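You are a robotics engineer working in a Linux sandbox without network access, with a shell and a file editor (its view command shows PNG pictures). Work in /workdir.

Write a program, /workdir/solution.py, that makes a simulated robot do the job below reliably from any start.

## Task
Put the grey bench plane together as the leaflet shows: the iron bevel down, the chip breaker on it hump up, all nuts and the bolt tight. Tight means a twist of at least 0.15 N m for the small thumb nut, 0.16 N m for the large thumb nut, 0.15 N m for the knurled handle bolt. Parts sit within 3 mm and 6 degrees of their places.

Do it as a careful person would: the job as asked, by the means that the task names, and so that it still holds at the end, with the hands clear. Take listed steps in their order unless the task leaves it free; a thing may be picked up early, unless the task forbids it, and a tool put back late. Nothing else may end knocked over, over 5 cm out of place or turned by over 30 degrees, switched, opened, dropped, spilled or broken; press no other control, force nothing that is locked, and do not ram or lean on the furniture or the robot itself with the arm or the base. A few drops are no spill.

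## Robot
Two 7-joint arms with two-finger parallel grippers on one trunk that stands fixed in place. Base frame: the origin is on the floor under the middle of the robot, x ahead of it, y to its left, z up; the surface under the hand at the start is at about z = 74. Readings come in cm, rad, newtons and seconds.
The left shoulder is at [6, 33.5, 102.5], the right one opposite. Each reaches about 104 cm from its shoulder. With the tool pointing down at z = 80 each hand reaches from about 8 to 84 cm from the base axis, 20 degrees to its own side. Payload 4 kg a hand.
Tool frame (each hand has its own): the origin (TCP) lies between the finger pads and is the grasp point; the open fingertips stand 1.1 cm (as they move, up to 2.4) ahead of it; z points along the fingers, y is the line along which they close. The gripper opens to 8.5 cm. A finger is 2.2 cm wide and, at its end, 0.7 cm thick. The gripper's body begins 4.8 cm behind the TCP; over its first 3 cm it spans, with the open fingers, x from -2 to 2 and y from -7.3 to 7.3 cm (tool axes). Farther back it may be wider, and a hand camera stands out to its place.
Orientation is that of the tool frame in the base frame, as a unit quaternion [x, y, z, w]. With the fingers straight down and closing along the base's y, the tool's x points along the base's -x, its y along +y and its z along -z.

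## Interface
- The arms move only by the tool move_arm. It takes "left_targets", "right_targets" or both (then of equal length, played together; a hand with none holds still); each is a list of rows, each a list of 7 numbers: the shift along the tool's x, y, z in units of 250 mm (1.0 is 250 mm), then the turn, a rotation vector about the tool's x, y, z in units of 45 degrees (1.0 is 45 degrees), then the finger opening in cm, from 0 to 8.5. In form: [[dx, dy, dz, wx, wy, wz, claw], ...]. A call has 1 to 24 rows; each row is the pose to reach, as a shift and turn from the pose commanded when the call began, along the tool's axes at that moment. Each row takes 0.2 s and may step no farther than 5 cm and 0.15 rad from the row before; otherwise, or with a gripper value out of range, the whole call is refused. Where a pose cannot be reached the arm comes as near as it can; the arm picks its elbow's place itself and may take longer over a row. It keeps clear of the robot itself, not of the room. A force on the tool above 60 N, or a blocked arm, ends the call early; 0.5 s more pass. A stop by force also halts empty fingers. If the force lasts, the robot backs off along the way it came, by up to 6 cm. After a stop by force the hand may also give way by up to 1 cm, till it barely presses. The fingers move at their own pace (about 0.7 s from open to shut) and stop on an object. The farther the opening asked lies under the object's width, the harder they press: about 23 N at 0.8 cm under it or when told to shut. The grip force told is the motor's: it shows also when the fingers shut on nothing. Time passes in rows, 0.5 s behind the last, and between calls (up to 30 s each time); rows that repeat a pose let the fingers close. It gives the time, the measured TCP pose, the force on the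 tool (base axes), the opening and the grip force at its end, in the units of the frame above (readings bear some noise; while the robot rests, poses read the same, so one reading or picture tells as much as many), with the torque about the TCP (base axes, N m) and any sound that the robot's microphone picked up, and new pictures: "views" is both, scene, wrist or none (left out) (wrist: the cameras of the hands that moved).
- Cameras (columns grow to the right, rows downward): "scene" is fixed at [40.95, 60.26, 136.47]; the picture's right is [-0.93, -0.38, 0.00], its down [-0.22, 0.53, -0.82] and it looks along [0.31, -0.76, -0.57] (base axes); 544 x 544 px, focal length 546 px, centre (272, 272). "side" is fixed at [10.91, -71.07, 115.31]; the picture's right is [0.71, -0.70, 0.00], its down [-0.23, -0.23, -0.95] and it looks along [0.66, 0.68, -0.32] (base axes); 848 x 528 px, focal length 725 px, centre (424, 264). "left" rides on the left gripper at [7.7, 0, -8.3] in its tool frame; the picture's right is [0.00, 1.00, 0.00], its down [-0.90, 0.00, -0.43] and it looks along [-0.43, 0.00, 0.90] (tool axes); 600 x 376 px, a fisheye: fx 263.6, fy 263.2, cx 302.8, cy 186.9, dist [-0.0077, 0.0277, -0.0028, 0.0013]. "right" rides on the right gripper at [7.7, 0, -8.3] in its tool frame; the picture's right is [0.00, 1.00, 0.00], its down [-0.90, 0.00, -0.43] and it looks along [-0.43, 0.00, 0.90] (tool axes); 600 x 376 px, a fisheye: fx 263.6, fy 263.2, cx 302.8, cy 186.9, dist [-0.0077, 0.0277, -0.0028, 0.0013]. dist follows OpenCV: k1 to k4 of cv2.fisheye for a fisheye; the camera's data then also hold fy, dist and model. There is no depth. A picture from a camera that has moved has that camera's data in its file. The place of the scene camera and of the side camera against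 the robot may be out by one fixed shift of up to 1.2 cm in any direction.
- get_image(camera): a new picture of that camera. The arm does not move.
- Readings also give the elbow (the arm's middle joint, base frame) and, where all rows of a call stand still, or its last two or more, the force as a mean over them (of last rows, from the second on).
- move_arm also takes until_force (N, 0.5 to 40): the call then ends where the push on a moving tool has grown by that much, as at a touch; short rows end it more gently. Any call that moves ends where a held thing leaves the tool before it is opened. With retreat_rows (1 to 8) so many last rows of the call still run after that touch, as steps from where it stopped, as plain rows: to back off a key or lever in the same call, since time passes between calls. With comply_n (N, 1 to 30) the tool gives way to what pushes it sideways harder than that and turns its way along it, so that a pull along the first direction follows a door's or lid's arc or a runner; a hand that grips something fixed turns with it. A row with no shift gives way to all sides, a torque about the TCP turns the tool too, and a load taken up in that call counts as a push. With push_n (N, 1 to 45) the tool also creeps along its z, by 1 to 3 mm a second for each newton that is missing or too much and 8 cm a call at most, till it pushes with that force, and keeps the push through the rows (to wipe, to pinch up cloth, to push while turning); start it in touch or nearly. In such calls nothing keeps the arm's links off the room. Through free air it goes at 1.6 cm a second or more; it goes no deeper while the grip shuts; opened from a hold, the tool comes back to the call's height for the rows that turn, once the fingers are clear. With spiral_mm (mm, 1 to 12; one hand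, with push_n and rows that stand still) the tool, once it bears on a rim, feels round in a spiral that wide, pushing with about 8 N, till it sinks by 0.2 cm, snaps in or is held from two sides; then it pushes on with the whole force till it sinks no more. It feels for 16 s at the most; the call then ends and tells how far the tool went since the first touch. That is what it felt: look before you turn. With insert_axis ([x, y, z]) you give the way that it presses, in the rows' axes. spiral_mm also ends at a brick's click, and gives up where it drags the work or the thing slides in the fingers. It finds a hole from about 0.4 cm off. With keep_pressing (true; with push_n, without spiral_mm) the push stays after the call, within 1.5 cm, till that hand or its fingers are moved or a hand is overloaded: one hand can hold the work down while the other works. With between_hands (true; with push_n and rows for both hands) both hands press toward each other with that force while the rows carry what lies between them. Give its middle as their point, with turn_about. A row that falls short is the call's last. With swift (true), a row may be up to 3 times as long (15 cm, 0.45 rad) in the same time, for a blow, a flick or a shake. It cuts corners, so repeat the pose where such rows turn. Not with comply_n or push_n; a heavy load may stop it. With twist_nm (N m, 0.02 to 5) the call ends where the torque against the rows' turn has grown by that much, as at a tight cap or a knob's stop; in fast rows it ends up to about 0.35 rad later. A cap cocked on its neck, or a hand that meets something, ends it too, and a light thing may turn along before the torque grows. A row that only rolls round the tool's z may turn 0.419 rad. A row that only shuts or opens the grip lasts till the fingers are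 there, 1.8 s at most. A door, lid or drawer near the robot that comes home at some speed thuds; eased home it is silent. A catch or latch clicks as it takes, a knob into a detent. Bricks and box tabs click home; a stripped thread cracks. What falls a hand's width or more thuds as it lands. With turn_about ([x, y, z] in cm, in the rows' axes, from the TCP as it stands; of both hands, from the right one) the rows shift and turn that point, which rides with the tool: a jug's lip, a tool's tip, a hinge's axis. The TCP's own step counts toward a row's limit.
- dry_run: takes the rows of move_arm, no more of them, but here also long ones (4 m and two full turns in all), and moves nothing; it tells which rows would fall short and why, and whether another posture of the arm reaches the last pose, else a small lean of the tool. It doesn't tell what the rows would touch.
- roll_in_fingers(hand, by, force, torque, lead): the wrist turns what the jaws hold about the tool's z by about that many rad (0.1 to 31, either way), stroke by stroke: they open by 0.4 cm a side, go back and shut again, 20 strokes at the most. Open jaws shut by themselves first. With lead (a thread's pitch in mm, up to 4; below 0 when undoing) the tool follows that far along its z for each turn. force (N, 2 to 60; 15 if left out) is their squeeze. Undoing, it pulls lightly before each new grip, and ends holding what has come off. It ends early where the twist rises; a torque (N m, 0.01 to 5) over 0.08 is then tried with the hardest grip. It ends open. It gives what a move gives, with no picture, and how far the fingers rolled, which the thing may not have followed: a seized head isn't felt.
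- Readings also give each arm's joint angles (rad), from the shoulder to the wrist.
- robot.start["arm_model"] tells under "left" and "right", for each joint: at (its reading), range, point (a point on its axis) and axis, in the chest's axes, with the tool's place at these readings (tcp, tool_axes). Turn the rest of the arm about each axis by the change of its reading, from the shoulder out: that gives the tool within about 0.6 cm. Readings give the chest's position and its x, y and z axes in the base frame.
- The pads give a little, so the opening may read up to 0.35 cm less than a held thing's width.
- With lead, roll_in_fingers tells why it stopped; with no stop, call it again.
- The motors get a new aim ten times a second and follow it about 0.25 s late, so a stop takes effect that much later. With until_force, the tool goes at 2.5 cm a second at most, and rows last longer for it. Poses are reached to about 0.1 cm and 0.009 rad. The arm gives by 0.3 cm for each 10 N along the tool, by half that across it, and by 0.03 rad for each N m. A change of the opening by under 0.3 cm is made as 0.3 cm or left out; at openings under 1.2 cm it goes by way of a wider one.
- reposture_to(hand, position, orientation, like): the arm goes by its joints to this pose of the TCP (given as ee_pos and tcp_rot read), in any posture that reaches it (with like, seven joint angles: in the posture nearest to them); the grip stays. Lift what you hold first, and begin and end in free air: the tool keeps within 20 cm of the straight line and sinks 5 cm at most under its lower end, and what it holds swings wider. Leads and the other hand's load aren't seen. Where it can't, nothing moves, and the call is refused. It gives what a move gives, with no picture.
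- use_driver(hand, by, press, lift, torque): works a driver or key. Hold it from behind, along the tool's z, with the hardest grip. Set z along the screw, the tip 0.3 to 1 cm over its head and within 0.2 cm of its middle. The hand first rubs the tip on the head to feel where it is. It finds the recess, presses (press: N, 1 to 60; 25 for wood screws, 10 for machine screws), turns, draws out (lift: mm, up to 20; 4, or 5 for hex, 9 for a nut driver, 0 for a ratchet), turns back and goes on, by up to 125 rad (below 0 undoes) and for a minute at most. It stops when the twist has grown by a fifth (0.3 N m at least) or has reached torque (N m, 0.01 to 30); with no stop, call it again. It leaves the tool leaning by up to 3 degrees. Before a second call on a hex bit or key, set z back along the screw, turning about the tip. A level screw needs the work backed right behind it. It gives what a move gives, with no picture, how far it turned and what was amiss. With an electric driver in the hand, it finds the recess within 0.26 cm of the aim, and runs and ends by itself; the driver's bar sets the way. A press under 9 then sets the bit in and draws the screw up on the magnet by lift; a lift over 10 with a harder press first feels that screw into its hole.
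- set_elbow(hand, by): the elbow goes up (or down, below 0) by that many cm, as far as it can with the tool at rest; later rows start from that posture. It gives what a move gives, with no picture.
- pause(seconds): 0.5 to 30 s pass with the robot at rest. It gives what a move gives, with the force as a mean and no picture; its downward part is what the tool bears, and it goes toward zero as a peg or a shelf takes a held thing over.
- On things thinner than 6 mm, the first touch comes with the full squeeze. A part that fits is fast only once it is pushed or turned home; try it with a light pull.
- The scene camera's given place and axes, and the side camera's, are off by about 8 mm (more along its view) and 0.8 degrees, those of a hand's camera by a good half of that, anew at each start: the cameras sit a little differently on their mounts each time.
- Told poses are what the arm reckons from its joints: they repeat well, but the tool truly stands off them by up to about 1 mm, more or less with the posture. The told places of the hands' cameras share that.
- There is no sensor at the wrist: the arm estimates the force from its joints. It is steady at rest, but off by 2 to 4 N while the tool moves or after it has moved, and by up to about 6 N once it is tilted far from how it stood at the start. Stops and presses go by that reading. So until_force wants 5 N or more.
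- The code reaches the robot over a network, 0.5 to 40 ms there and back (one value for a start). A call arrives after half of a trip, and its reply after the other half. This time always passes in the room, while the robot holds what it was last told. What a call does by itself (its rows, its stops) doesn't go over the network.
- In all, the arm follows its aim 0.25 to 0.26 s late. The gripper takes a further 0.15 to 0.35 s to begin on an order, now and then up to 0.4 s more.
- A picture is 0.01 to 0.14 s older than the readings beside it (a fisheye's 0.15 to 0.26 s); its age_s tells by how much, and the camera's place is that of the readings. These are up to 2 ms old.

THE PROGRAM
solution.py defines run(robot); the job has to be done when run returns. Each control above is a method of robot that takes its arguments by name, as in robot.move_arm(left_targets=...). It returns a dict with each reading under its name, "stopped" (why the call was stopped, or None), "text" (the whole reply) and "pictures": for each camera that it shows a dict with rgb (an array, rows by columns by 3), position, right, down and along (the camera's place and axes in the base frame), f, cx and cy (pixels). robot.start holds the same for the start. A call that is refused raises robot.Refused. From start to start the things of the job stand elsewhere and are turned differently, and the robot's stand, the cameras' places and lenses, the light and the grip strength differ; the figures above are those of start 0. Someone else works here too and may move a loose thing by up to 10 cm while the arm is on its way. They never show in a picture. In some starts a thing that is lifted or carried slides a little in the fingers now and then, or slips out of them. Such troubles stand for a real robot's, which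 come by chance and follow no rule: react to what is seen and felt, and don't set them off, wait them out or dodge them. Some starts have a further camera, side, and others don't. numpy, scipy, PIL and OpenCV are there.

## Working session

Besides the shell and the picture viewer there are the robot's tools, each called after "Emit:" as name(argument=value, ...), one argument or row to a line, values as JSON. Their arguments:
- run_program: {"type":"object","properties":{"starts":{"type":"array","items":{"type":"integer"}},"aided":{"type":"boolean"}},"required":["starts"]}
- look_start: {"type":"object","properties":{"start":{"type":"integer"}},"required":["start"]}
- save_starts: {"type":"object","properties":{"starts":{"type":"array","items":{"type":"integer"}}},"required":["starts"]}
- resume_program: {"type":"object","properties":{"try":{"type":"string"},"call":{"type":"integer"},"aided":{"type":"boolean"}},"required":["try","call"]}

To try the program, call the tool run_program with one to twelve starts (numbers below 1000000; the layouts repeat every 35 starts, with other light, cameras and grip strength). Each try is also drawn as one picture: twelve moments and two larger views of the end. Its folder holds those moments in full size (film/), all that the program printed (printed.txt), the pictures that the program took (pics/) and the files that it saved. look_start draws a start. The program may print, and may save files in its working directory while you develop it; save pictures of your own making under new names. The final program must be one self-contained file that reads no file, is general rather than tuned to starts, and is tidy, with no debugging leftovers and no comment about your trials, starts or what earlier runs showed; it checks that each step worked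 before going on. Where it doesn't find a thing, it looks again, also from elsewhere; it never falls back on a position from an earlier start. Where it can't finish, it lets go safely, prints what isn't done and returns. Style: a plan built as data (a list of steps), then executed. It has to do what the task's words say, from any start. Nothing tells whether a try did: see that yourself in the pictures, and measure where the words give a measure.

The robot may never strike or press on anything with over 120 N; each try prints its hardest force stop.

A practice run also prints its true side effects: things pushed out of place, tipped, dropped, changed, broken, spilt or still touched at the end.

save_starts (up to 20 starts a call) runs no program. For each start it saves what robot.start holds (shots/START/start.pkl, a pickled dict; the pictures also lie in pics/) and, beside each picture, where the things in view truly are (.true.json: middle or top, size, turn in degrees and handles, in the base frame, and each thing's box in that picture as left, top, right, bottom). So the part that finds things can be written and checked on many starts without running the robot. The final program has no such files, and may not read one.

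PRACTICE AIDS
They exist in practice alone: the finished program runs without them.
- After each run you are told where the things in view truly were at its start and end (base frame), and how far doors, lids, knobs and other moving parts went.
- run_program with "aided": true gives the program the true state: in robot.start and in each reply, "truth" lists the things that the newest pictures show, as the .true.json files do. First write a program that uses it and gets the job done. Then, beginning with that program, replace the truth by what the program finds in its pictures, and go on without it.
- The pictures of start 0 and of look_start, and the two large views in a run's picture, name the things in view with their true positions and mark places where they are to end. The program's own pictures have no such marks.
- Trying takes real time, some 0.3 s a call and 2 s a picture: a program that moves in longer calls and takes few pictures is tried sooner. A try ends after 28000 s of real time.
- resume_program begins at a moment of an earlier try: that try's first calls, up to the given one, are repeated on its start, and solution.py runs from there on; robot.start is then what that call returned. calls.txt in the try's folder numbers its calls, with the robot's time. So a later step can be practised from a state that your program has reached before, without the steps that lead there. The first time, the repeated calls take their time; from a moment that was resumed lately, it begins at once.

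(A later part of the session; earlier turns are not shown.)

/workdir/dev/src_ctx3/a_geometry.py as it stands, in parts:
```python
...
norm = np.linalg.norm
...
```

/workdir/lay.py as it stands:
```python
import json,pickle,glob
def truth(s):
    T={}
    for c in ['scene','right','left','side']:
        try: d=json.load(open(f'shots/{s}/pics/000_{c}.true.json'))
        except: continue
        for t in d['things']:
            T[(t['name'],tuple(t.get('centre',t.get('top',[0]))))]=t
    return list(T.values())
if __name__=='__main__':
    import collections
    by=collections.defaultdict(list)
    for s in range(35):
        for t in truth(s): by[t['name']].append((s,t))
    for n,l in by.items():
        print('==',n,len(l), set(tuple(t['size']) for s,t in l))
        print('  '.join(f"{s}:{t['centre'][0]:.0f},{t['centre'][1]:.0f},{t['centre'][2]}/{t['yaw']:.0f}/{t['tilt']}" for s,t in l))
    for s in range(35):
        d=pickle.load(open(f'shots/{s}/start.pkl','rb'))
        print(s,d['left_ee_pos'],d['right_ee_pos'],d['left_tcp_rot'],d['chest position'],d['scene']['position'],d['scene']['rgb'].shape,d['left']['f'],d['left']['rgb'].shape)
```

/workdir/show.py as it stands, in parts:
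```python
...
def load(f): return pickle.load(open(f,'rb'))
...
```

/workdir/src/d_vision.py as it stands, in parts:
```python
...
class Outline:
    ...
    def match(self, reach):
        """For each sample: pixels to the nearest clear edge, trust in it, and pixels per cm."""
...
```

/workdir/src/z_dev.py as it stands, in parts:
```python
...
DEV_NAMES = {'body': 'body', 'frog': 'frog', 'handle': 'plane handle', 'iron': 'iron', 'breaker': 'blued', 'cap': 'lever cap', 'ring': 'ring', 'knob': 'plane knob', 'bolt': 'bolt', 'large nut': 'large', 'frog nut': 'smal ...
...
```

```bash
cd /workdir && cat src/f_search.py; cat dev/lg.sh dev/sub.py
```

```text
# ------------------------------------------------------------ finding things

WORKSPACE = (24, -60), (100, 54)


def lattice(low, high, cell):
    """Points that fill a box, indexed by z, x and y."""
    z, x, y = np.mgrid[low[2]:high[2]:cell, low[0]:high[0]:cell, low[1]:high[1]:cell]
    return np.stack([x, y, z], -1)


def tones(view):
    """Per pixel, on a log scale: red over green, green over blue, and lightness."""
    red, green, blue = np.moveaxis(np.log(view.image + 4), 2, 0)
    return np.stack([red - green, green - blue, green], 2)


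def learn_wood(views):
    """Note the bench's colour as one camera sees it: the usual colour in front of the robot."""
    ahead = lattice((45, -35, BENCH), (80, 30, BENCH + 1), 1)
    seen = []
    for view in views:
        pixels = view.project(ahead)
        seen.append(sample(tones(view), pixels)[view.shows(pixels)])
    views[0].mount.wood = np.median(np.concatenate(seen), 0)


def colours(view):
    """Per pixel: how far it is grey, brass, brown, or anything other than the bench."""
    if view.colours is None:
        red, yellow, light = np.moveaxis(tones(view) - view.mount.wood, 2, 0)
        brown = ramp(red - 0.45 * yellow, 0.09, 0.18) * ramp(light, -0.05, -0.3)
        grey = ramp(-red - yellow, 0.15, 0.35) * ramp(yellow, -0.02, -0.12)
        brass = ramp(yellow - 1.8 * red, 0.13, 0.27) * (1 - grey * ramp(light, 0.3, 0.1))
        other = np.maximum.reduce([grey, brass, brown, ramp(light, -0.8, -1.2)])
        view.colours = cv2.morphologyEx(np.float32(np.stack([grey, brass, brown, other], 2)),
                                        cv2.MORPH_CLOSE, np.ones((3, 3)))
    return view.colours


def clearest(views, part, count=5):
    """The nearest of the views that show most of a part."""
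    def clarity(view):
        shown = view.shows(view.project(apply(part.pose, part.shape.skin[::3])))
        return shown.mean() / norm(view.pose[:3, 3] - part.middle)
    return sorted(views, key=clarity)[-count:]


def colour_match(views, part, known):
    """How well a part's silhouettes agree with the patches of its colour, up to 1."""
    wrong, total = 0, 1
    for view in views:
        rim = int(np.clip(0.8 * view.lens["f"] / norm(view.pose[:3, 3] - part.middle), 2, 20))
        inside = view.silhouette(part)
        counted = cv2.dilate(inside, np.ones((2 * rim + 1,) * 2, np.uint8)) & view.usable
        for other in known:
            if norm(other.middle - part.middle) < other.shape.radius + part.shape.radius + 3:
                counted &= ~view.silhouette(other, 1)
        classes, inside = colours(view)[counted > 0], inside[counted > 0] > 0
        own, other = classes[:, part.shape.colour], classes[:, OTHER]
        wrong += np.sum(1 - (0.4 * own + 0.6 * other)[inside]) + np.sum(own[~inside])
        total += min(inside.sum(), (~inside).sum())
    return (total - 1 - wrong) / total


def stand(part):
    """The block that the bolt stands in while it is loose and upright."""
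    perched = part.shape is BOLT and not part.carrier and part.pose[2, 2] > 0.9
    return [Part(BLOCK, shift(*part.pose[:2, 3], BENCH))] if perched else []


def alike(kind, a, b):
    """Whether two poses of a kind are close enough to lead to the same fit."""
    change = inverse(a) @ b
    angle = np.arccos(np.clip(change[2, 2], -1, 1)) if kind.round else norm(rotvec_of(change))
    return angle < 0.5 and norm(apply(change, kind.middle) - kind.middle) < 1 + kind.radius / 4


def template(kind, stance):
    """Points on a part that lies in a stance, and points that fringe it when seen from above."""
    chance, skin = np.random.default_rng(0), apply(stance, kind.skin)
    fringe = chance.choice(skin, 4000) + chance.normal(0, (1, 1, 0), (4000, 3))
    distance, nearest = cKDTree(skin[:, :2]).query(fringe[:, :2], 4)
    fringe[:, 2] = skin[nearest, 2].max(1)
    return chance.choice(skin, 100), fringe[np.abs(distance[:, 0] - 0.8) < 0.3][:100]


class Scan:
    """What colour the views agree on, voxel by voxel, over a patch of the bench."""

    CELL = 0.4

    def __init__(self, views, low, high, height=19.0):
        self.views, self.low = views, np.array([*low, BENCH])
        self.grid = lattice(self.low, (*high, BENCH + height), self.CELL)
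        weights = np.full(self.grid.shape[:3], 0.01)
        total = weights[..., None] * (np.arange(4) == OTHER)
        for view, (level, points) in itertools.product(views, enumerate(self.grid)):
            pixels = view.project(points)
            weight = view.shows(pixels) * np.abs(unit(view.pose[:3, 3] - points)[..., 2]) ** 3
            total[level] += sample(colours(view), pixels) * weight[..., None]
            weights[level] += weight
        self.colours = np.float32(np.moveaxis(total, 3, 0) / weights)
        self.broad = ndimage.grey_opening(self.colours[OTHER, 0], 27, mode="nearest") > 0.5
        self.top = self.bench_top()

    def bench_top(self):
        """The rectangle round the largest stretch of wood."""
        labels = ndimage.label(ndimage.binary_opening(self.colours[OTHER, 0] < 0.3, None, 2))[0]
        cells = np.argwhere(labels == np.bincount(labels[labels > 0], minlength=1).argmax())
        corners = cv2.boxPoints(cv2.minAreaRect(np.float32(cells[:, ::-1])))
        return cv2.fillConvexPoly(np.zeros_like(labels), np.int32(np.rint(corners)), 1) > 0

    def cells(self, points):
        return np.rint((points - self.low) / self.CELL).astype(int)[..., [2, 0, 1]]

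    def footprint(self, part):
        mask = np.zeros(self.colours.shape[2:], np.uint8)
        for slab in part.shape.slabs:
            cells = self.cells(apply(part.pose, slab))[:, :0:-1].astype(np.int32)
            cv2.fillConvexPoly(mask, cv2.convexHull(cells), 1)
        return ndimage.maximum_filter(mask, 3) > 0

    def field(self, kind, known):
        """A kind's colour over the bench, less that of known parts and of far broader things."""
        spoken_for = np.any([
            ndimage.maximum_filter(self.broad & ndimage.minimum_filter(self.top, 15), 5),
            ~ndimage.maximum_filter(self.top, 3), *map(self.footprint, known)], 0)
        return (0.8 * self.colours[kind.colour] ** 2 + 0.2 * self.colours[OTHER] ** 2) * ~spoken_for

    def guesses(self, kind, field, count=60):
        """The likeliest poses of a kind that rests on the bench or on its stand, best first."""
        border = int(2 * kind.radius / self.CELL) + 6
        padded, (rows, columns) = np.pad(field, border), field.shape[1:]

        def mean_at(points):
            cells = self.cells(points) + border
            return sum(padded[z, x:x + rows, y:y + columns] for z, x, y in cells) / len(cells)

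        found, chosen = [], []
        for stance in kind.stances:
            inside, fringe = template(kind, stance)
            yaws = 1 if kind.round and abs(stance[2, 2]) > 0.99 else int(8 + 4 * kind.radius)
            for yaw in np.linspace(0, 2 * np.pi, yaws, False):
                pose = shift(*self.low) @ turn(Z * yaw)
                score = mean_at(apply(pose, inside)) - 1.3 * mean_at(apply(pose, fringe))
                peaks = np.argwhere((score == ndimage.maximum_filter(score, 9)) & (score > 0.1))
                found += [(score[x, y], shift(x * self.CELL, y * self.CELL) @ pose @ stance)
                          for x, y in peaks[np.argsort(-score[tuple(peaks.T)])[:4 + 16 // yaws]]]
        for _, pose in sorted(found, key=lambda entry: -entry[0]):
            if len(chosen) < count and not any(alike(kind, pose, other) for other in chosen):
                chosen.append(pose)
        return chosen

    def propped(self, kind, field, pose):
        """A guess lifted and tilted into the colour, for a part that leans on something."""
        chance, limit = np.random.default_rng(0), np.array(field.shape) - 1
        skin = chance.choice(kind.skin, 200)

        def merit(trial):
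            points = apply(trial, skin)
            inside = field[tuple(np.clip(self.cells(points), 0, limit).T)]
            return np.mean(inside * (points[:, 2] > BENCH - 0.2))

        for scale in np.geomspace(1, 0.15, 15):
            steps = chance.normal(0, scale * np.repeat([0.6, 0.2], 3), (30, 6))
            middle = apply(pose, kind.middle)
            pose = max([pose, *(shift(*s[:3]) @ about(middle, s[3:]) @ pose for s in steps)],
                       key=merit)
        return pose

    def find(self, part, known):
        """Set a lost part to its best match among the things not yet known, if there is one."""
        kind, last, near = part.shape, part.pose, part.middle

        def likeness(pose):
            part.pose = pose
            match = colour_match(clearest(self.views, part), part, known + stand(part))
            return match - 0.003 * norm((part.middle - near)[:2])

        def fitted(pose, spread, handicap=0.0):
            part.pose = pose
            views, others = clearest(self.views, part), known + stand(part)
            fit(views, [part], {part: (shift(*part.middle), spread)}, [6, 3, 2, 1.5], others)
            support = edge_support(views, part, others)
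            return support + likeness(part.pose) - handicap, support, part.pose

        field = self.field(kind, [other for other in known if part not in other.lineage()
                                  and other.shape is not BLOCK and other.shape.colour == kind.colour])
        guesses = self.guesses(kind, field)
        guesses[3:] = sorted(guesses[3:], key=likeness, reverse=True)
        fits = [fitted(guess, RESTING) for guess in guesses[:10]]
        fits += [fitted(self.propped(kind, field, guess), LOOSE, 0.12) for guess in guesses[:5]]
        self.fits = fits  # DEV
        merit, support, pose = max(fits, key=lambda entry: entry[0], default=(0, 0, last))
        print(f"   find {merit:.2f} {support:.2f}", dev_pose(pose))  # DEV
        part.lost = support < 0.45 or merit < 0.8
        part.pose = last if part.lost else pose


def fit_mounts(views, parts, reaches):
    """Fit the cameras' mounts together with some parts on the bench."""
    freedom = {view.mount: (None, CAMERA) for view in views}
    freedom.update({part: (shift(*part.middle), NEARBY) for part in parts})
    fit(views, parts, freedom, reaches)
    print("   mounts", edge_support(views, parts[0]), *[dev_pose(m.pose) for m in list(freedom)[:2]])  # DEV


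def find_body(views, body):
    """Find the plane's body in views whose mounts are not yet known."""
    def likeness(pose):
        body.pose = pose
        return colour_match(clearest(views, body), body, [])

    scan = Scan(views, *WORKSPACE, height=8)
    upright = [pose for pose in scan.guesses(BODY, scan.field(BODY, [])) if pose[2, 2] > 0.9]
    for body.pose in sorted(upright, key=likeness, reverse=True)[:8]:
        fit_mounts(views, [body], [12, 8, 8, 5, 5, 3, 2.5])
        if edge_support(views, body) > 0.55:
            return True
        for view in views:
            view.mount.pose = np.eye(4)
    return False


class Ground:
    """What stands on the bench besides the parts, and where the bench is not bare."""

    BOARD, LEAFLET = 0.9, 27.0

    def __init__(self, scan, parts):
        ours = np.any([np.zeros_like(scan.broad), *map(scan.footprint, parts)], 0)
        top = ndimage.minimum_filter(scan.top, 7, mode="constant")
        apart = top & (ndimage.distance_transform_edt(~ours) * scan.CELL > 1)
        levels = scan.grid[..., 2] - BENCH
        heights = np.max(np.cumprod(scan.colours[OTHER] > 0.75, 0) * levels, 0) * apart
        heights[ndimage.maximum_filter(scan.broad, 7)] = 0
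        spouts = np.max((scan.colours[BRASS] > 0.7) * levels, 0) * apart
        bulky = ndimage.minimum_filter(heights, 7) > 5
        leaflet = scan.broad & top
        depth = ndimage.maximum_filter1d(np.cumsum(leaflet, 0), 17, 1) * scan.CELL
        heights = np.maximum.reduce([
            heights, spouts * ndimage.maximum_filter(bulky, 61),
            leaflet * np.minimum(1 + 2.8 * depth, self.LEAFLET),
            self.BOARD * self.boards(scan, apart)])
        solid = np.arange(0, self.LEAFLET, scan.CELL)[:, None, None] < heights
        cells = np.argwhere(solid & ~ndimage.binary_erosion(solid))
        cells = cells[(cells[:, 0] > 0) & (cells.sum(1) % 2 == 0)]
        self.points = cells[:, [1, 2, 0]] * scan.CELL + scan.low
        self.taken = scan.grid[0][~top | (heights > 0)][:, :2]
        self.heights = heights * top - ~top  # DEV

    @staticmethod
    def boards(scan, region):
        """Where outlines other than the seams between planks give wooden boards away."""
        total, weights = 0, 0.05
        for view in scan.views:
            smooth = cv2.GaussianBlur(tones(view), (0, 0), 0.8) * np.float32([3, 3, 1])
            edges = norm(cv2.morphologyEx(smooth, cv2.MORPH_GRADIENT, np.ones((3, 3))), axis=2)
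            pixels = view.project(scan.grid[1])
            weight = view.shows(pixels) * unit(view.pose[:3, 3] - scan.grid[1])[..., 2] ** 3
            total += weight * sample(cv2.dilate(edges, np.ones((3, 3))), pixels).clip(0, 0.25)
            weights += weight
        edges = total / weights
        grain = ndimage.percentile_filter(edges, 25, (1, 91))
        outlines = region & (edges > np.maximum(0.175, 0.1 + 0.6 * grain))
        return ndimage.binary_opening(ndimage.grey_closing(outlines, 9), np.ones((7, 7))) & region
#!/bin/bash
# lg.sh run from to [cut]: log of steps from..to, shortened
awk -v a=$2 -v b=$3 '/^== /{s=$2} s>=a&&s<=b' /workdir/runs/$1/log.txt | sed -E 's/stopped in row ([0-9]+) \([a-z ]*\): the force on the tool changed.*/STOP\1/; s/-0\.0\b/0/g; s/-?0\.00\b/0/g; s/\b0\./\./g; s/ +/ /g; s/\[ /[/g; s/ \]/]/g' | cut -c1-${4:-170}
def sub(p,a,b):
    p='/workdir/src/'+next(f for f in sorted(__import__('os').listdir('/workdir/src')) if f.startswith(p+'_')) if len(p)==1 else p
    s=open(p).read(); assert s.count(a)==1,(p,a,s.count(a)); open(p,'w').write(s.replace(a,b))
def between(p,a,b,new):
    p='/workdir/src/'+next(f for f in sorted(__import__('os').listdir('/workdir/src')) if f.startswith(p+'_')) if len(p)==1 else p
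    s=open(p).read(); assert s.count(a)==1,(p,a,s.count(a)); i=s.index(a); j=s.index(b,i+1); open(p,'w').write(s[:i]+new+s[j:])
```

```bash
cd /workdir && cat src/b_shapes.py | sed -n 95,150p; cat dev/off.py; cat dev/mock.py; dev/lg.sh 026_start5 5 7 190 | head -90
```

```text
        return np.rint((points - self.low) / self.CELL).astype(int)

    def hides(self, points, eye):
        """Which points the shape hides from an eye, all in the shape's frame."""
        ray = eye - points + 1e-9
        bounds = np.array([self.low, self.low + (np.array(self.voxels.shape) - 1) * self.CELL])
        crossing = (bounds[:, None] - points) / ray
        enter = np.maximum(crossing.min(0).max(1), 0)
        leave = np.minimum(crossing.max(0).min(1), 1)
        hidden = leave > enter
        if hidden.any():
            steps = int(((leave - enter) * norm(ray, axis=1)).max() / (1.5 * self.CELL)) + 2
            along = np.linspace(enter[hidden], leave[hidden], steps)[..., None]
            cells = self.cells(points[hidden] + along * ray[hidden])
            hidden[hidden] = self.voxels[cells[..., 0], cells[..., 1], cells[..., 2]].any(0)
        return hidden

    def contour(self, eye):
        """The edge samples that show from an eye: points, tangents and points just outside."""
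        ray = unit(eye - self.points)
        a, b = np.sum(ray * self.face_a, 1), np.sum(ray * self.face_b, 1)
        keep = np.flatnonzero((a * b < 0) | (self.sharp & (np.minimum(a, b) > 0.1)))
        outside = self.points[keep] + 0.11 * unit(self.face_a[keep] + self.face_b[keep])
        shown = ~self.hides(outside, eye)
        return self.points[keep[shown]], self.tangents[keep[shown]], outside[shown]


class Kind(Shape):
    """The shape of a loose part, with what it takes to find and to hold it.

    perch is the height at which its stand keeps it, if it has one; twins are the turns that
    leave it looking the same."""

    def __init__(self, *lofts, colour, grasps, perch=None):
        super().__init__(*lofts)
        self.colour, self.grasps, self.perch = colour, grasps, perch
        self.round = all(np.ptp(norm(loft.rings[..., :2], axis=2), axis=1).max() < 0.01
                         for loft in lofts)
        self.twins = [turn(Z * k * 15 * DEG) for k in range(24 if self.round else 1)]
        if self.round and np.ptp(lofts[0].levels[:, 2]) == 0:
            self.twins += [about(self.middle, X * np.pi) @ twin for twin in self.twins]
        self.rests = self.resting_poses()
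        self.stances = self.rests + ([shift(z=perch) @ self.rests[0]] if perch else [])

    def resting_poses(self):
        """The ways to lie on a plane, upright first, with the centre of mass over the origin."""
        centre = np.argwhere(self.voxels).mean(0) * self.CELL + self.low
        faces = ConvexHull(self.corners - centre).equations
        found, cone = [(-Z, centre[2])], unit(np.c_[0.4 * oval(180), np.ones(180)])
        for *normal, offset in sorted(faces.tolist(), key=lambda face: -face[3]):
            tipped = apply(turn(swing(Z, normal)), cone)
            stable = ((self.corners - centre) @ tipped.T).max(0).min() > -offset - 0.01
            down = np.array([norm(normal[:2]), 0, normal[2]] if self.round else normal)
            if stable and all(down @ known < 0.9 for known, _ in found):
                found.append((down, -offset))
        return [shift(z=height) @ turn(swing(down, -Z)) @ shift(*-centre) for down, height in found]
# offline helpers
import glob,sys
sys.path.insert(0,'/workdir')
for f in sorted(glob.glob('/workdir/src/[a-z]_*.py')): exec(compile(open(f).read(),f,'exec'))
from lay import truth
def at(x,y,z,yaw): return shift(x,y,z)@turn(Z*yaw*DEG)
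def from_truth(truth):
    P={}
    for t in truth:
        x,y,z=t['centre']; n=t['name']; w=t['yaw']; f=t['foot_top_z'][0]
        if 'body' in n: P['body']=Part(BODY,at(x,y,74,w))
        elif 'frog' in n: P['frog']=Part(FROG,at(x,y,z-1.2,w)@shift(4.6))
        elif 'plane handle' in n: P['handle']=Part(HANDLE,at(x,y,f,w)@shift(-.1))
        elif 'iron' in n: P['iron']=Part(IRON,at(x,y,f,w)@shift(-2.3))
        elif 'blued' in n: P['breaker']=Part(BREAKER,at(x,y,f,w)@shift(-.28))
        elif 'lever cap' in n: P['cap']=Part(CAP,at(x,y,f,w)@shift(-.2))
        elif 'ring' in n: P['ring']=Part(RING,at(x,y,f,0))
        elif 'plane knob' in n: P['knob']=Part(KNOB,at(x,y,f,0))
        elif 'bolt' in n: P['bolt']=Part(BOLT,at(x,y,f,0))
        elif 'large' in n: P['large']=Part(LARGE_NUT,at(x,y,f,0))
        elif 'small' in n: P['nut2' if 'nut1' in P else 'nut1']=Part(SMALL_NUT,at(x,y,f,0))
    return P
SH=dict(body=BODY,frog=FROG,handle=HANDLE,iron=IRON,breaker=BREAKER,cap=CAP,ring=RING,knob=KNOB,bolt=BOLT,large=LARGE_NUT,nut1=SMALL_NUT,nut2=SMALL_NUT)
class FA:
    def __init__(s): s.mount=Mount(); s.load=None; s.first=True
def V(run,n,A,load=None):
    d=f'{run:03d}_*' if isinstance(run,int) else run
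    p,r,h,m=pickle.load(open(glob.glob(f'/workdir/runs/{d}/v{n:03d}.pkl')[0],'rb'))[:4]
    if isinstance(A,dict): A=A[h]
    A.pose=shift(*r[h+'_ee_pos'])@turn(Rotation.from_quat(r[h+'_tcp_rot']).as_rotvec()); A.gap=r[h+'_finger_gap']; A.load=load; A.hand=h
    if A.first: A.mount.pose=m; A.first=False
    return View(p,A)
def survey_views(s):
    A=dict(left=FA(),right=FA()); vs=[V(f'017_start{s}',n,A) for n in (1,2,3,4,5,6,8,9,10,11,12,13)]
    for a in A.values(): a.mount.pose=np.eye(4)
    learn_wood(vs[:6]); learn_wood(vs[6:]); return A,vs
def ov(v,parts,others=(),k=3,pad=10):
    os_=outlines([v],parts,others)
    if not os_: return np.zeros((10,10,3),np.uint8)
    px=np.vstack([o.view.project(apply(o.part.pose,o.points)) for o in os_])
    lo=np.maximum(px.min(0)-pad,0).astype(int); hi=(px.max(0)+pad).astype(int)
    im=cv2.resize((255*(v.lens['rgb'][lo[1]:hi[1],lo[0]:hi[0],::-1]/255)**.7).astype(np.uint8),None,fx=k,fy=k,interpolation=cv2.INTER_CUBIC)
    for o in os_:
        m,t,_=o.match(1.5)
        for q,mm,tt in zip(o.view.project(apply(o.part.pose,o.points)),m,t): cv2.circle(im,tuple(np.rint((q-lo+.5)*k-.5).astype(int)),1,(0,255,0) if tt>.3 and abs(mm)<1.2 else (0,0,255),-1)
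    return im
def tile(ims,W=1650):
    rows=[[]]
    for im in ims:
        if rows[-1] and sum(i.shape[1] for i in rows[-1])+im.shape[1]>W: rows.append([])
        rows[-1].append(im)
    R=[np.hstack([np.pad(i,((0,max(j.shape[0] for j in r)-i.shape[0]),(0,0),(0,0))) for i in r]) for r in rows]
    w=max(r.shape[1] for r in R)
    cv2.imwrite('/tmp/a.png',np.vstack([np.pad(r,((0,0),(0,w-r.shape[1]),(0,0))) for r in R]))
# kinematic mock: checks the planning logic without vision or physics
exec(open('/workdir/dev/off.py').read()); cv2.setNumThreads(1)
import io,contextlib,os
DEV_PICS=False
NAMES={'large nut':'large','frog nut':'nut1','knob nut':'nut2'}
class Mock:
    class Refused(Exception): pass
    def __init__(s,S):
        s.start=pickle.load(open(f'/workdir/shots/{S%35}/start.pkl','rb')); s.t=0; s.job=None; s.worst=9; s.ease=1
        s.P={h:shift(*s.start[h+'_ee_pos'])@turn(Rotation.from_quat(s.start[h+'_tcp_rot']).as_rotvec()) for h in('left','right')}; s.claw=dict(left=8.5,right=8.5)
    def reply(s):
        r=dict(time_s=s.t,stopped=None,text='')
        for h,P in s.P.items():
            w=s.width.get(h,0) if hasattr(s,'width') else 0
            r.update({h+'_ee_pos':P[:3,3],h+'_tcp_rot':Rotation.from_matrix(P[:3,:3]).as_quat(),h+'_contact_force':np.zeros(3),h+'_ft_torque':-P[:3,2]*.3*(s.claw[h]<w),h+'_finger_gap':max(s.claw[h],w),h+'_finger_force':35*(s.claw[h]<w),h+'_joint angles':next(a for a in s.job.arms if a.hand==h).posture(P)})
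        return r
    def move_arm(s,**k):
        h='left' if 'left_targets' in k else 'right'; P0=s.P[h]; arm=next(a for a in s.job.arms if a.hand==h)
        for r in k[h+'_targets']:
            r=np.array(r); Q=rigid(P0@shift(*r[:3]*25)@turn(r[3:6]*45*DEG)); d=inverse(s.P[h])@Q; v=rotvec_of(d)
            if norm(d[:3,3])>5 or (norm(v)>.15 and (norm(v)>.419 or norm(v[:2])>1e-4 or norm(d[:3,3])>.01)) or not 0<=r[6]<=8.5: raise s.Refused(f'row {dev_pose(d)}')
            s.P[h]=Q; s.claw[h]=r[6]; s.t+=.2; s.ease=min(s.ease,arm.ease(Q))
        s.t+=.5; return s.reply()
    def pause(s,seconds): s.t+=seconds; return s.reply()
    def reposture_to(s,hand,position,orientation,like): s.P[hand]=shift(*position)@turn(Rotation.from_quat(orientation).as_rotvec()); return s.reply()
def box(lo,hi): return np.stack(np.meshgrid(*[np.arange(a,b+.01,.6) for a,b in zip(lo,hi)]),-1).reshape(-1,3)
def survey(job):
    for a in job.arms: a.reposture(a.home)
    job.sweep()
    T=from_truth(truth(S%35)); f=[x for x in glob.glob('/workdir/dev/det*.pkl') if int(x[16:-4])%35==S%35]
    for n,p in job.parts.items(): p.pose=T[NAMES.get(n,n)].pose; p.lost=False
    if f:
        P,ms,g=pickle.load(open(f[0],'rb')); job.fixtures,job.taken=g['points'],g['taken']
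        for n in('handle','knob'):
            if n in P and P[n][2,2]<.9: job.parts[n].pose=P[n]
    else:
        fx,fy=T['frog'].pose[:2,3]; fy+=4.6; cx=T['cap'].middle[0]; ix,iy=T['iron'].middle[:2]
        job.fixtures=np.r_[box((cx-6,iy-3.5,75.2),(ix+4,iy+3.5,75.2)),box((fx+7.5,fy-7,74.9),(fx+11.5,fy+9,74.9)),box((fx-3,fy-33,75.8),(fx+22,fy-21,75.8))]
        d=cKDTree(np.concatenate([p.points[:,:2] for p in job.parts.values()])).query(job.fixtures[:,:2])[0]; job.fixtures=job.fixtures[d>1.3]
        job.taken=np.r_[job.fixtures[:,:2],box((24,-60,0),(fx-6,54,0))[:,:2],box((24,iy+9,0),(100,60,0))[:,:2],box((fx+30,-10,0),(100,40,0))[:,:2]]
    job.fixtures=np.r_[job.fixtures,stand(job.parts['bolt'])[0].points]
    if SETUP: SETUP(job)
SETUP=None
PLAN[0].action=survey
def look(arm):
    arm.robot.t+=.5; arm.robot.pics=getattr(arm.robot,'pics',0)+1
    class V: pass
    v=V(); v.arm=arm; return v
Arm.look=look
Handler.locate=lambda s,v,p:None; Handler.locate_load=lambda s,v,carried=True:None; Assembler.locate_plane=lambda s,v,seat:None
def best_fit(views,part,trials,others=()): part.pose=trials[0 if getattr(part,'wound',0) else -1][0]; return .8
_grab=Handler.grab
def grab(s,arm,part,grasp): arm.robot.width={**getattr(arm.robot,'width',{}),arm.hand:grasp.width}; _grab(s,arm,part,grasp)
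Handler.grab=grab
_free=Assembler.free_roll
def free_roll(s,arm,part,tool): part.wound=1; arm.robot.width[arm.hand]=part.shape.grasps[0].width; return _free(s,arm,part,tool)
Assembler.free_roll=free_roll
Assembler.catch_thread=lambda s,arm,seat:None
_init=Assembler.__init__
def init(s,robot): _init(s,robot); robot.job=s
Assembler.__init__=init
def mock(s,tag=''):
    global S; S=s; m=Mock(S); o=io.StringIO(); t0=time.time()
    with contextlib.redirect_stdout(o):
        try: run_plain(m)
        except Exception: traceback.print_exc(file=sys.stdout)
    L=o.getvalue().split('\n'); open(f'/tmp/mock{S}{tag}.txt','w').write(o.getvalue())
    import re
    routes=' '.join(re.sub(r'\s+route (.)\w+ g(\d+) ([\d.]+)\*([\d.]+).*?(False|True)?\)?$',lambda x:f"{x[1].upper()}{x[2]}:{float(x[3])*float(x[4]):.1f}"+('>' if x[0].endswith('False)') else '^' if x[0].endswith('True)') else ''),l) for l in L if l.startswith('   route'))
    print(S,tag,f'{time.time()-t0:.0f}s sim {m.t:.0f} pics {m.pics} ease {m.ease:.1f}',routes,'arcs',[round(float(l.split()[2])-float(l.split()[1]),1) for l in L if l.startswith('   roll')],*sorted({l for l in L if l.startswith(('Trying','Traceback'))}),flush=True)
if __name__=='__main__':
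    for s in map(int,sys.argv[1:]): mock(s)
== 5 set the handle on its pins t=413 call=185 real=665
 route right g1 1.00*.69 of .98 False
 422s v35 handle locate s=.73 [66.12 -20.54 74.01|.4 .2 -157.2] err [-.06 -.08 .] tilt 0 yaw -157.0
 425s v36 handle locate s=.78 [66.12 -20.54 74.00|.5 .2 -156.9] err [-.06 -.08 -.01] tilt 0 yaw -157.0
 430s grab F [1.4 .8 1.8] gap 2.41 34.5
 431s v37 handle load .05 [-.14 -.01 -.03|-.2 1.0 .1] s=.77 err [-.1 -.04 -.01] tilt 1 yaw -157.0
 SLID? .75 .30
 439s v39 handle load .30 [-.09 -.02 .31|0 2.6 .1] s=.79 err [-.06 .03 .09] tilt 0 yaw -101.0
 439s v39 body plane s=.75 [51.43 4.76 73.97|.1 0 -101.6] err [-.07 -.04 -.02] tilt 0 yaw -101.0
 446s v40 handle load .05 [-.13 0 .31|.0 2.6 .2] s=.73 err [-.1 -.02 .05] tilt 1 yaw -101.0
 446s v40 body plane s=.77 [51.44 4.75 73.98|.1 .0 -101.5] err [-.06 -.05 -.01] tilt 0 yaw -101.0
 446s hover [.02 -.03 0|-.3 .1 .1] F [1.5 1.5 -.3] gap 2.41 34.9
 449s lower 1.04 [.06 -.03 1.04|.1 -.1 .1] F [.8 1.5 1.] gap 2.41 34.7 STOP7
 450s lower 1.04 [.06 -.02 1.04|.1 -.1 .1] F [.7 1.4 1.6] gap 2.41 35.1 STOP4
 456s SPIRAL .11 [.01 .03 .11|1.2 -.4 .1] F [1.9 .4 1.9] gap 2.41 34.6 the right tool went since the first touch: [-.12, .15, -.94] stopped in row 1 (right hand): it sank and bears again, or
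 457s lower .11 [0 .03 .11|1.2 -.4 .0] F [1.5 .2 1.9] gap 2.41 34.6 STOP3
 460s v41 body plane s=.86 [51.45 4.78 73.99|0 .0 -101.6] err [-.05 -.03 -.] tilt 0 yaw -101.0
 460s v41 handle inspect [-.03 -.01 -.07|0 .2 .4] s=.82 err [-.09 -.15 -.09] tilt 0 yaw -101.0
== 6 start the bolt through the handle t=460 call=219 real=732
 find .79 .37 [68.44 12.55 87.92|20.1 156.1 15.7]
 find 1.33 .89 [65.88 -28.55 74.60|.0 .0 -.3]
 route right g0 1.00*.63 of .62 False
 565s v57 bolt locate s=.76 [65.89 -28.50 74.60|.0 .0 -.4] err [-.11 -. -.] tilt 0 yaw -90.0
 568s v58 bolt locate s=.84 [65.89 -28.51 74.59|.0 0 -.4] err [-.11 -.02 -.01] tilt 0 yaw -90.0
 573s grab F [1.7 1.4 .9] gap 2.2 34.9
 574s v59 bolt load .02 [-.09 .01 .09|.0 .3 .0] s=.60 err [-.1 . -.01] tilt 0 yaw -90.0
 SLID? .19 .12
 582s v61 bolt load .12 [-.24 .05 .35|0 3.6 0] s=.23 err [-1.28 .42 -.23] tilt 14 yaw -38.0
 582s v61 body plane [10.51 -.02 .50|.0 0 .1] s=.75 [51.39 4.74 73.99|-.1 -.1 -101.5] err [-.11 -.06 -.] tilt 0 yaw -101.0
 SLID? .39 .05
 586s v62 bolt load .05 [-.30 .05 .41|.0 4.4 0] s=.39 err [-1.23 .51 -.29] tilt 13 yaw -37.0
 586s v62 body plane [10.49 -.02 .50|0 0 .3] s=.77 [51.39 4.74 73.96|0 -.1 -101.5] err [-.11 -.06 -.03] tilt 0 yaw -101.0
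 586s hover [.19 -.08 -.05|-.2 -1.0 .0] F [1.5 .5 .8] gap 2.29 34.4
 596s lower .03 [.01 .10 .48|.0 -.2 155.1] F [.7 -.3 3.9] gap 2.29 35.0
 599s catch None rise .08 [.16 -.07 .28|-.3 0 115.0] F [-1.5 . -.7] gap 2.15 34.3
 603s v63 body plane s=.86 [51.46 4.81 73.89|0 -.1 -101.8] err [-.15 -.09 -.1] tilt 0 yaw -102.0
 603s v63 bolt inspect [.02 0 .52|.3 .7 0] s=.58 err [-.87 .07 -.17] tilt 7 yaw -58.0
== 7 tighten the handle bolt t=603 call=301 real=905
 606s v64 body plane s=.82 [51.49 4.82 73.91|-.1 -.1 -101.9] err [-.11 -.08 -.08] tilt 0 yaw -102.0
 606s v64 bolt inspect [.02 0 .54|.4 .7 0] s=.68 err [-.85 .07 -.15] tilt 7 yaw -58.0
 roll -1.15 1.15 height .54
 722s wrench .060 of .204 n 9 sd .06 .07 F [3.7 -3.8 .9] gap 2.12 34.8
 728s v65 body plane s=.81 [51.43 4.83 73.93|-.1 -.1 -102.2] err [-.07 -.06 -.06] tilt 0 yaw -102.0
 728s v65 bolt inspect [.02 0 .27|.7 1.0 .1] s=.70 err [-.8 .28 -.29] tilt 7 yaw -34.0
Trying to tighten the handle bolt: it is not tight yet.
== 7 tighten the handle bolt t=728 call=348 real=1083
 731s v66 body plane s=.83 [51.42 4.87 73.92|-.1 -.1 -102.2] err [-.07 -.02 -.07] tilt 0 yaw -102.0
 731s v66 bolt inspect [.02 -.01 .24|.7 1.0 .0] s=.71 err [-.82 .32 -.34] tilt 7 yaw -34.0
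 roll -1.15 1.15 height .24
 810s wrench -.060 of .206 n 9 sd .06 .04 F [1.7 -1.9 1.2] gap 2.2 34.4
 816s v67 body plane s=.84 [51.37 4.85 73.92|-.1 -.1 -102.5] err [-.03 -.04 -.07] tilt 0 yaw -102.0
 816s v67 bolt inspect [.02 -.01 .21|.9 1.1 .0] s=.66 err [-.86 .11 -.46] tilt 7 yaw 62.0
Trying to tighten the handle bolt: it is not tight yet.
== 7 tighten the handle bolt t=816 call=390 real=1226
 819s v68 body plane s=.83 [51.33 4.87 73.91|-.1 -.1 -102.5] err [-.07 -.02 -.08] tilt 0 yaw -102.0
 819s v68 bolt inspect [.01 0 .53|.2 .7 0] s=.74 err [-.81 .16 -.14] tilt 7 yaw 62.0
 roll -1.15 1.15 height .53
 936s wrench .038 of .202 n 9 sd .07 .05 F [-.1 -2.1 2.6] gap 2.12 34.3
 942s v69 body plane s=.84 [51.25 4.87 73.94|-.1 0 -103.0] err [-.15 -.02 -.05] tilt 0 yaw -103.0
 942s v69 bolt inspect [.02 -.01 .22|.8 .9 .0] s=.65 err [-.85 .47 -.32] tilt 7 yaw -77.0
Trying to tighten the handle bolt: it is not tight yet.
== 7 tighten the handle bolt t=942 call=438 real=1428
 945s v70 body plane s=.85 [51.30 4.87 73.92|0 -.1 -103.0] err [-.1 -.03 -.07] tilt 0 yaw -103.0
 945s v70 bolt inspect [.01 0 .56|.2 .3 .1] s=.73 err [-.69 .52 -.01] tilt 7 yaw -77.0
 roll -1.15 1.15 height .56
 1063s wrench -.011 of .208 n 9 sd .06 .07 F [2.5 -1.4 .3] gap 2.12 34.8
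 1068s v71 body plane s=.82 [51.19 4.87 73.89|-.1 -.1 -103.4] err [-.11 -.03 -.1] tilt 0 yaw -103.0
 1068s v71 bolt inspect [.01 0 .57|.1 .4 .1] s=.71 err [-.78 .32 -.02] tilt 7 yaw 144.0
Trying to tighten the handle bolt: it is not tight yet.
== 7 tighten the handle bolt t=1068 call=487 real=1604
 1072s v72 body plane s=.84 [51.21 4.88 73.93|-.1 -.1 -103.3] err [-.09 -.01 -.06] tilt 0 yaw -103.0
 1072s v72 bolt inspect [.01 0 .56|.2 .4 0] s=.70 err [-.77 .33 .] tilt 7 yaw 144.0
 roll -1.15 1.15 height .56
 1191s wrench .049 of .204 n 9 sd .04 .07 F [-.6 -3.2 1.3] gap 2.12 34.6
 1197s v73 body plane s=.83 [51.15 4.91 73.93|-.1 -.1 -103.8] err [-.05 .01 -.06] tilt 0 yaw -104.0
 1197s v73 bolt inspect [.02 -.01 .17|.9 .9 .0] s=.60 err [-.81 .44 -.5] tilt 7 yaw -47.0
Trying to tighten the handle bolt: it is not tight yet.
== 7 tighten the handle bolt t=1197 call=536 real=1813
 1200s v74 body plane s=.82 [51.14 4.88 73.92|-.1 -.1 -103.8] err [-.06 -.01 -.07] tilt 0 yaw -104.0
 1200s v74 bolt inspect [.01 0 .59|.1 .3 .1] s=.69 err [-.7 .46 -.08] tilt 7 yaw -47.0
 roll -1.15 1.15 height .59
 1324s wrench -.058 of .204 n 9 sd .05 .06 F [3.4 -1.2 1.8] gap 2.2 35.6
 1329s v75 body plane s=.85 [51.13 4.92 73.93|0 -.1 -103.9] err [-.07 -.08 -.06] tilt 0 yaw -104.0
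 1329s v75 bolt inspect [.01 0 .58|.1 .3 0] s=.68 err [-.64 .5 -.07] tilt 8 yaw -121.0
Trying to tighten the handle bolt: it is not tight yet.
```

```bash
cd /workdir && python3 -c "
import cv2,numpy as np
ims=[cv2.resize(cv2.imread(f'runs/026_start5/o{n:03d}.jpg'),None,fx=.66,fy=.66,interpolation=cv2.INTER_AREA) for n in (59,61,62,63)]
cv2.imwrite('/tmp/a.png',np.vstack([np.hstack(ims[:2]),np.hstack(ims[2:])]))"
```

```text
(no output)
```

View /tmp/a.png

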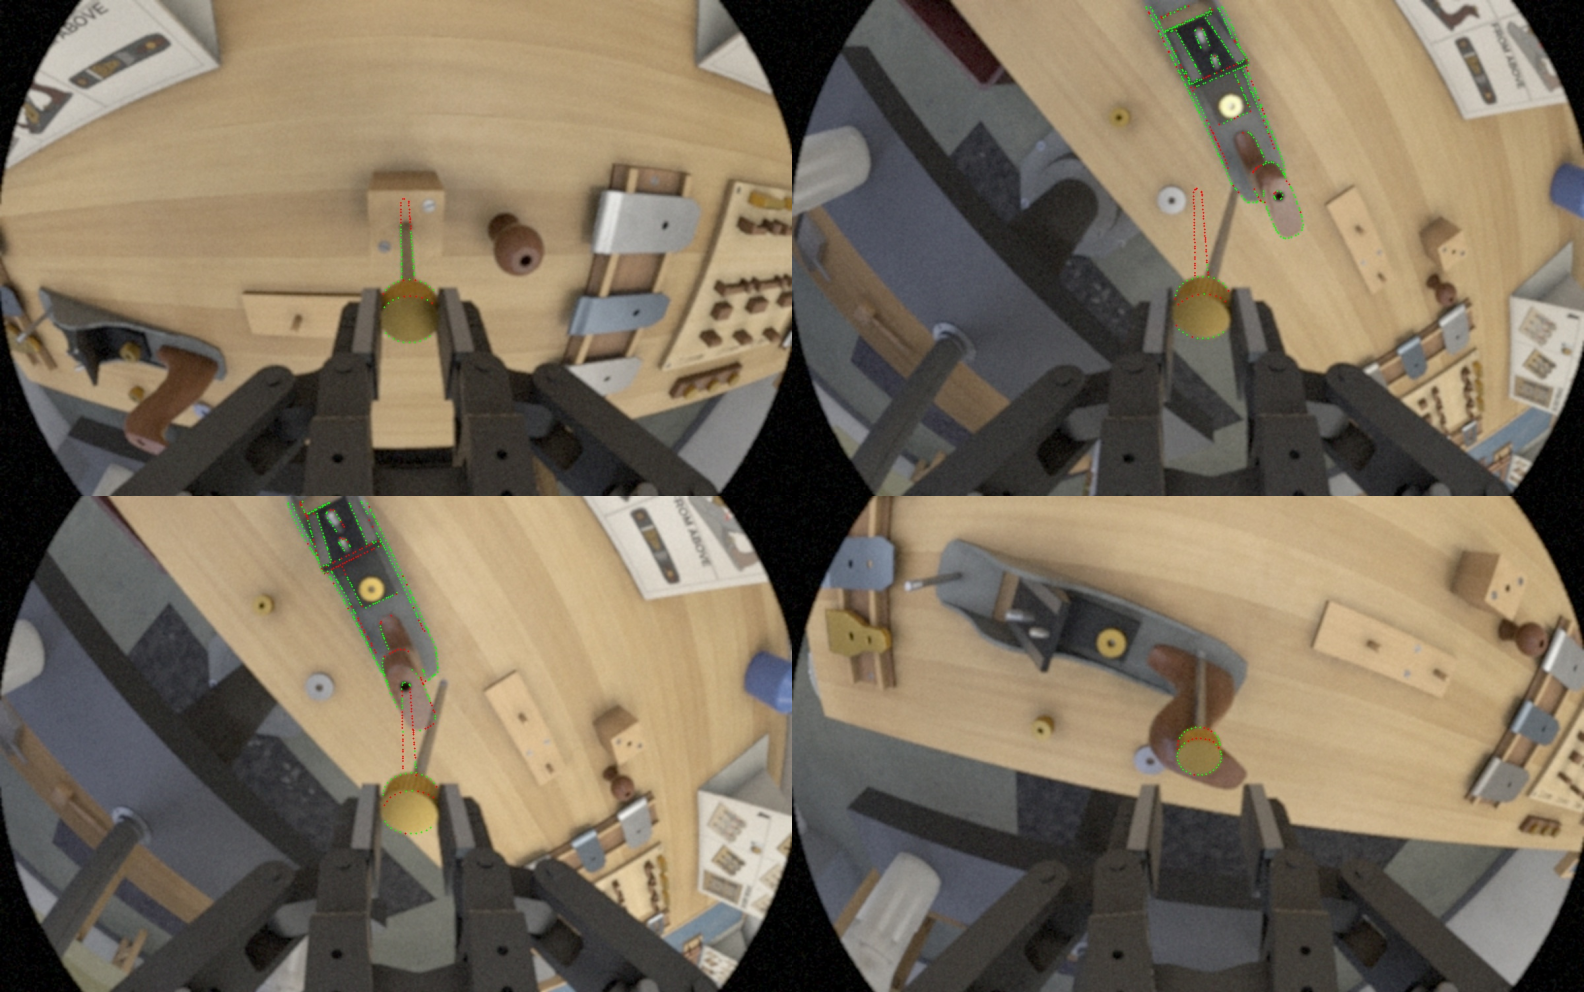

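```bash
cd /workdir && cat > /tmp/t.py <<'E'
exec(open('/workdir/dev/off.py').read())
import re
for run in ('026_start11','026_start13','026_start5'):
    print(run); cur=None
    for l in open(f'runs/{run}/log.txt'):
        m=re.match(r'\s+(\d+)s v(\d+) (frog nut|bolt|large nut|knob nut) inspect \[(\S+) (\S+) (\S+)\|.*s=(\S+)',l)
        if m:
            d=pickle.load(open(f'runs/{run}/v{int(m[2]):03d}.pkl','rb')); tr=d[5]
            ts=[t for t in tr if DEV_NAMES[m[3]] in t['name']]; p=d[1][d[2]+'_ee_pos']
            t=min(ts,key=lambda t:norm(np.array(t['centre'])-p))
            print('  ',m[1],m[3],'seen',m[6],'s',m[7],'true z',t['centre'][2])
        elif l.startswith('   roll') or 'wrench' in l: print('     ',l.strip()[:60])
        if run.endswith('t5') and l.startswith('== 5'): break
d=pickle.load(open('runs/026_start5/v060.pkl','rb')); print([t for t in d[5] if 'bolt' in t['name']], d[1]['right_finger_gap'])
E
OMP_NUM_THREADS=1 python3 /tmp/t.py; sed -n '268,284p' runs/026_start5/calls.txt | cut -c1-200
```

```text
026_start11
   237 frog nut seen 0.50 s 0.76 true z 76.9
   242 frog nut seen 0.53 s 0.79 true z 76.9
      roll -0.20 0.75 height 0.53
      408s wrench 0.096 of 0.208 n 14 sd 0.07 0.08 F [-2.6 -1.1  1
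   414 frog nut seen 0.15 s 0.73 true z 76.2
   420 frog nut seen 0.13 s 0.72 true z 76.2
      roll -0.20 0.75 height 0.13
      519s wrench 0.176 of 0.206 n 14 sd 0.07 0.09 F [2.2 0.4 0.3]
   526 frog nut seen 0.11 s 0.77 true z 76.2
   623 bolt seen 0.26 s 0.73 true z 81.1
   628 bolt seen 0.29 s 0.78 true z 81.1
      roll -1.15 1.15 height 0.29
      715s wrench -0.009 of 0.215 n 9 sd 0.06 0.05 F [-2.7 -2.3  0
   722 bolt seen 0.13 s 0.81 true z 80.8
   725 bolt seen 0.15 s 0.74 true z 80.8
      roll -1.15 1.15 height 0.15
      794s wrench 0.234 of 0.218 n 9 sd 0.05 0.10 F [-1.6 -5.8  1.
   800 bolt seen 0.09 s 0.75 true z 80.7
   980 large nut seen 0.45 s 0.50 true z 80.3
   986 large nut seen 0.62 s 0.62 true z 80.3
      roll -1.15 0.00 height 0.62
      1129s wrench 0.292 of 0.311 n 8 sd 0.05 0.13 F [ 6.8 -2.9 -1
   1135 large nut seen 0.13 s 0.60 true z 79.8
   1310 knob nut seen 0.47 s 0.74 true z 82.0
   1314 knob nut seen 0.50 s 0.74 true z 82.0
      roll -1.15 1.15 height 0.50
      1422s wrench 0.002 of 0.212 n 9 sd 0.07 0.09 F [3.  3.5 1.3]
   1428 knob nut seen 0.01 s 0.76 true z 81.4
   1431 knob nut seen 0.02 s 0.72 true z 81.4
      roll -1.15 1.15 height 0.02
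      1482s wrench 0.160 of 0.204 n 9 sd 0.11 0.07 F [4.6 1.7 1.6]
   1488 knob nut seen -0.02 s 0.74 true z 81.4
026_start13
   227 frog nut seen 0.54 s 0.83 true z 76.9
   232 frog nut seen 0.57 s 0.86 true z 76.9
      roll -0.20 0.75 height 0.57
      404s wrench 0.169 of 0.217 n 14 sd 0.08 0.10 F [-0.5  0.2 -0
   410 frog nut seen 0.10 s 0.83 true z 76.2
   505 bolt seen 0.21 s 0.77 true z 81.1
   509 bolt seen 0.25 s 0.82 true z 81.1
      roll -1.15 1.15 height 0.25
      586s wrench 0.138 of 0.227 n 9 sd 0.07 0.03 F [ 0.1 -3.3 -0.
   591 bolt seen 0.08 s 0.80 true z 80.8
   794 large nut seen 0.59 s 0.82 true z 80.3
   797 large nut seen 0.75 s 0.72 true z 80.3
      roll -0.40 0.45 height 0.75
      995s wrench 0.177 of 0.180 n 12 sd 0.05 0.07 F [ 1.  -0.4  0
   1000 large nut seen 0.03 s 0.73 true z 79.8
   1212 knob nut seen 0.51 s 0.78 true z 82.0
   1216 knob nut seen 0.70 s 0.68 true z 82.0
      roll -1.15 1.15 height 0.70
      1348s wrench 0.105 of 0.219 n 9 sd 0.08 0.06 F [ 1.5 -0.3  0
   1353 knob nut seen 0.02 s 0.72 true z 81.4
   1357 knob nut seen 0.01 s 0.77 true z 81.4
      roll -1.15 1.15 height 0.01
      1406s wrench 0.178 of 0.224 n 9 sd 0.07 0.09 F [ 2.5  0.5 -0
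   1412 knob nut seen 0.03 s 0.72 true z 81.4
026_start5
   227 frog nut seen 0.53 s 0.88 true z 76.9
   232 frog nut seen 0.58 s 0.86 true z 76.9
      roll -0.20 0.75 height 0.58
      406s wrench 0.144 of 0.197 n 14 sd 0.05 0.08 F [ 1.3 -1.4  0
   413 frog nut seen 0.13 s 0.81 true z 76.2
[{'name': 'knurled handle bolt', 'centre': [56.1, -9.6, 94.6], 'size': [2.2, 2.2, 13.2], 'yaw': -38.0, 'tilt': 13, 'foot_top_z': [87.9, 101.4]}] 2.29
268 560.4 s move_arm
269 563.8 s move_arm
270 564.8 s pause
271 564.9 s get_image
272 566.9 s move_arm
273 567.9 s pause
274 568.0 s get_image
275 568.9 s move_arm
276 571.5 s move_arm
277 572.6 s move_arm
278 573.7 s pause
279 573.7 s get_image
280 575.0 s move_arm
281 578.6 s move_arm
282 579.6 s pause
283 579.7 s get_image
284 581.2 s move_arm
```

```bash
cd /workdir && grep -l roll_in_fingers runs/*/calls.txt; ls runs | tr '\n' ' '; for r in $(grep -l roll_in_fingers runs/*/calls.txt); do grep -i -h "roll" $(dirname $r)/printed.txt $(dirname $r)/log.txt 2>/dev/null | cut -c1-330 | tail -5; done; ls runs/026_start11 | grep -v '^[ovs][0-9]'
```

```text
runs/012_start11/calls.txt
runs/020_start164/calls.txt
003_start1 004_start5 005_start18 006_start30 007_start30 008_start3 009_start11 010_start11 011_start11 012_start11 013_start11 014_start11 015_start11 016_start11 017_start37 017_start49 017_start50 017_start53 017_start54 017_start58 017_start62 017_start63 017_start68 017_start69 018_start129 018_start164 018_start59 018_start94 019_start129 020_start164 021_start164 022_start129 023_start94 024_start164 025_start11 025_start13 025_start5 025_start7 026_start11 026_start13 026_start5 026_start7 468s roll [-0.003  0.    -0.256] [55.39  8.45 78.58] F [ 1.5 -0.3  1.2] T [-0.03  0.28 -0.01] gap 3.15 0.0 fingers rolled: 0.017 strokes: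 2 stopped: the twist at the wrist rose to the torque asked for
482s roll [0.008 0.    0.234] [55.42  8.3  78.65] F [ 1.4 -1.1  1.3] T [0.09 0.21 0.04] gap 3.15 0.0 fingers rolled: 0.593 strokes: 2
263s {'by': 0.4, 'force': 60, 'torque': 0.2} [54.19 19.85 83.49] F [ 0.1 -1.7  0. ] T [ 0.35 -0.01  0.05] gap 3.16 0.1 fingers rolled: 0.157 strokes: 2 stopped: the twist at the wrist rose to the torque asked for
269s {'by': 0.4, 'force': 60, 'torque': 0.2} [54.18 19.87 83.51] F [-0.4  0.   0. ] T [-0.02  0.04  0.1 ] gap 3.16 0.2 fingers rolled: 0.401 strokes: 1
309s {'by': 3, 'force': 40, 'torque': 0.22, 'lead': 1.25} [54.43 19.98 83.6 ] F [0. 0. 0.] T [ 0.18  0.13 -0.06] gap 3.2 0.1 fingers rolled: 3.002 strokes: 5
calls.txt
film
film.png
log.txt
pics
printed.txt
solution.py
watchdog.txt
```

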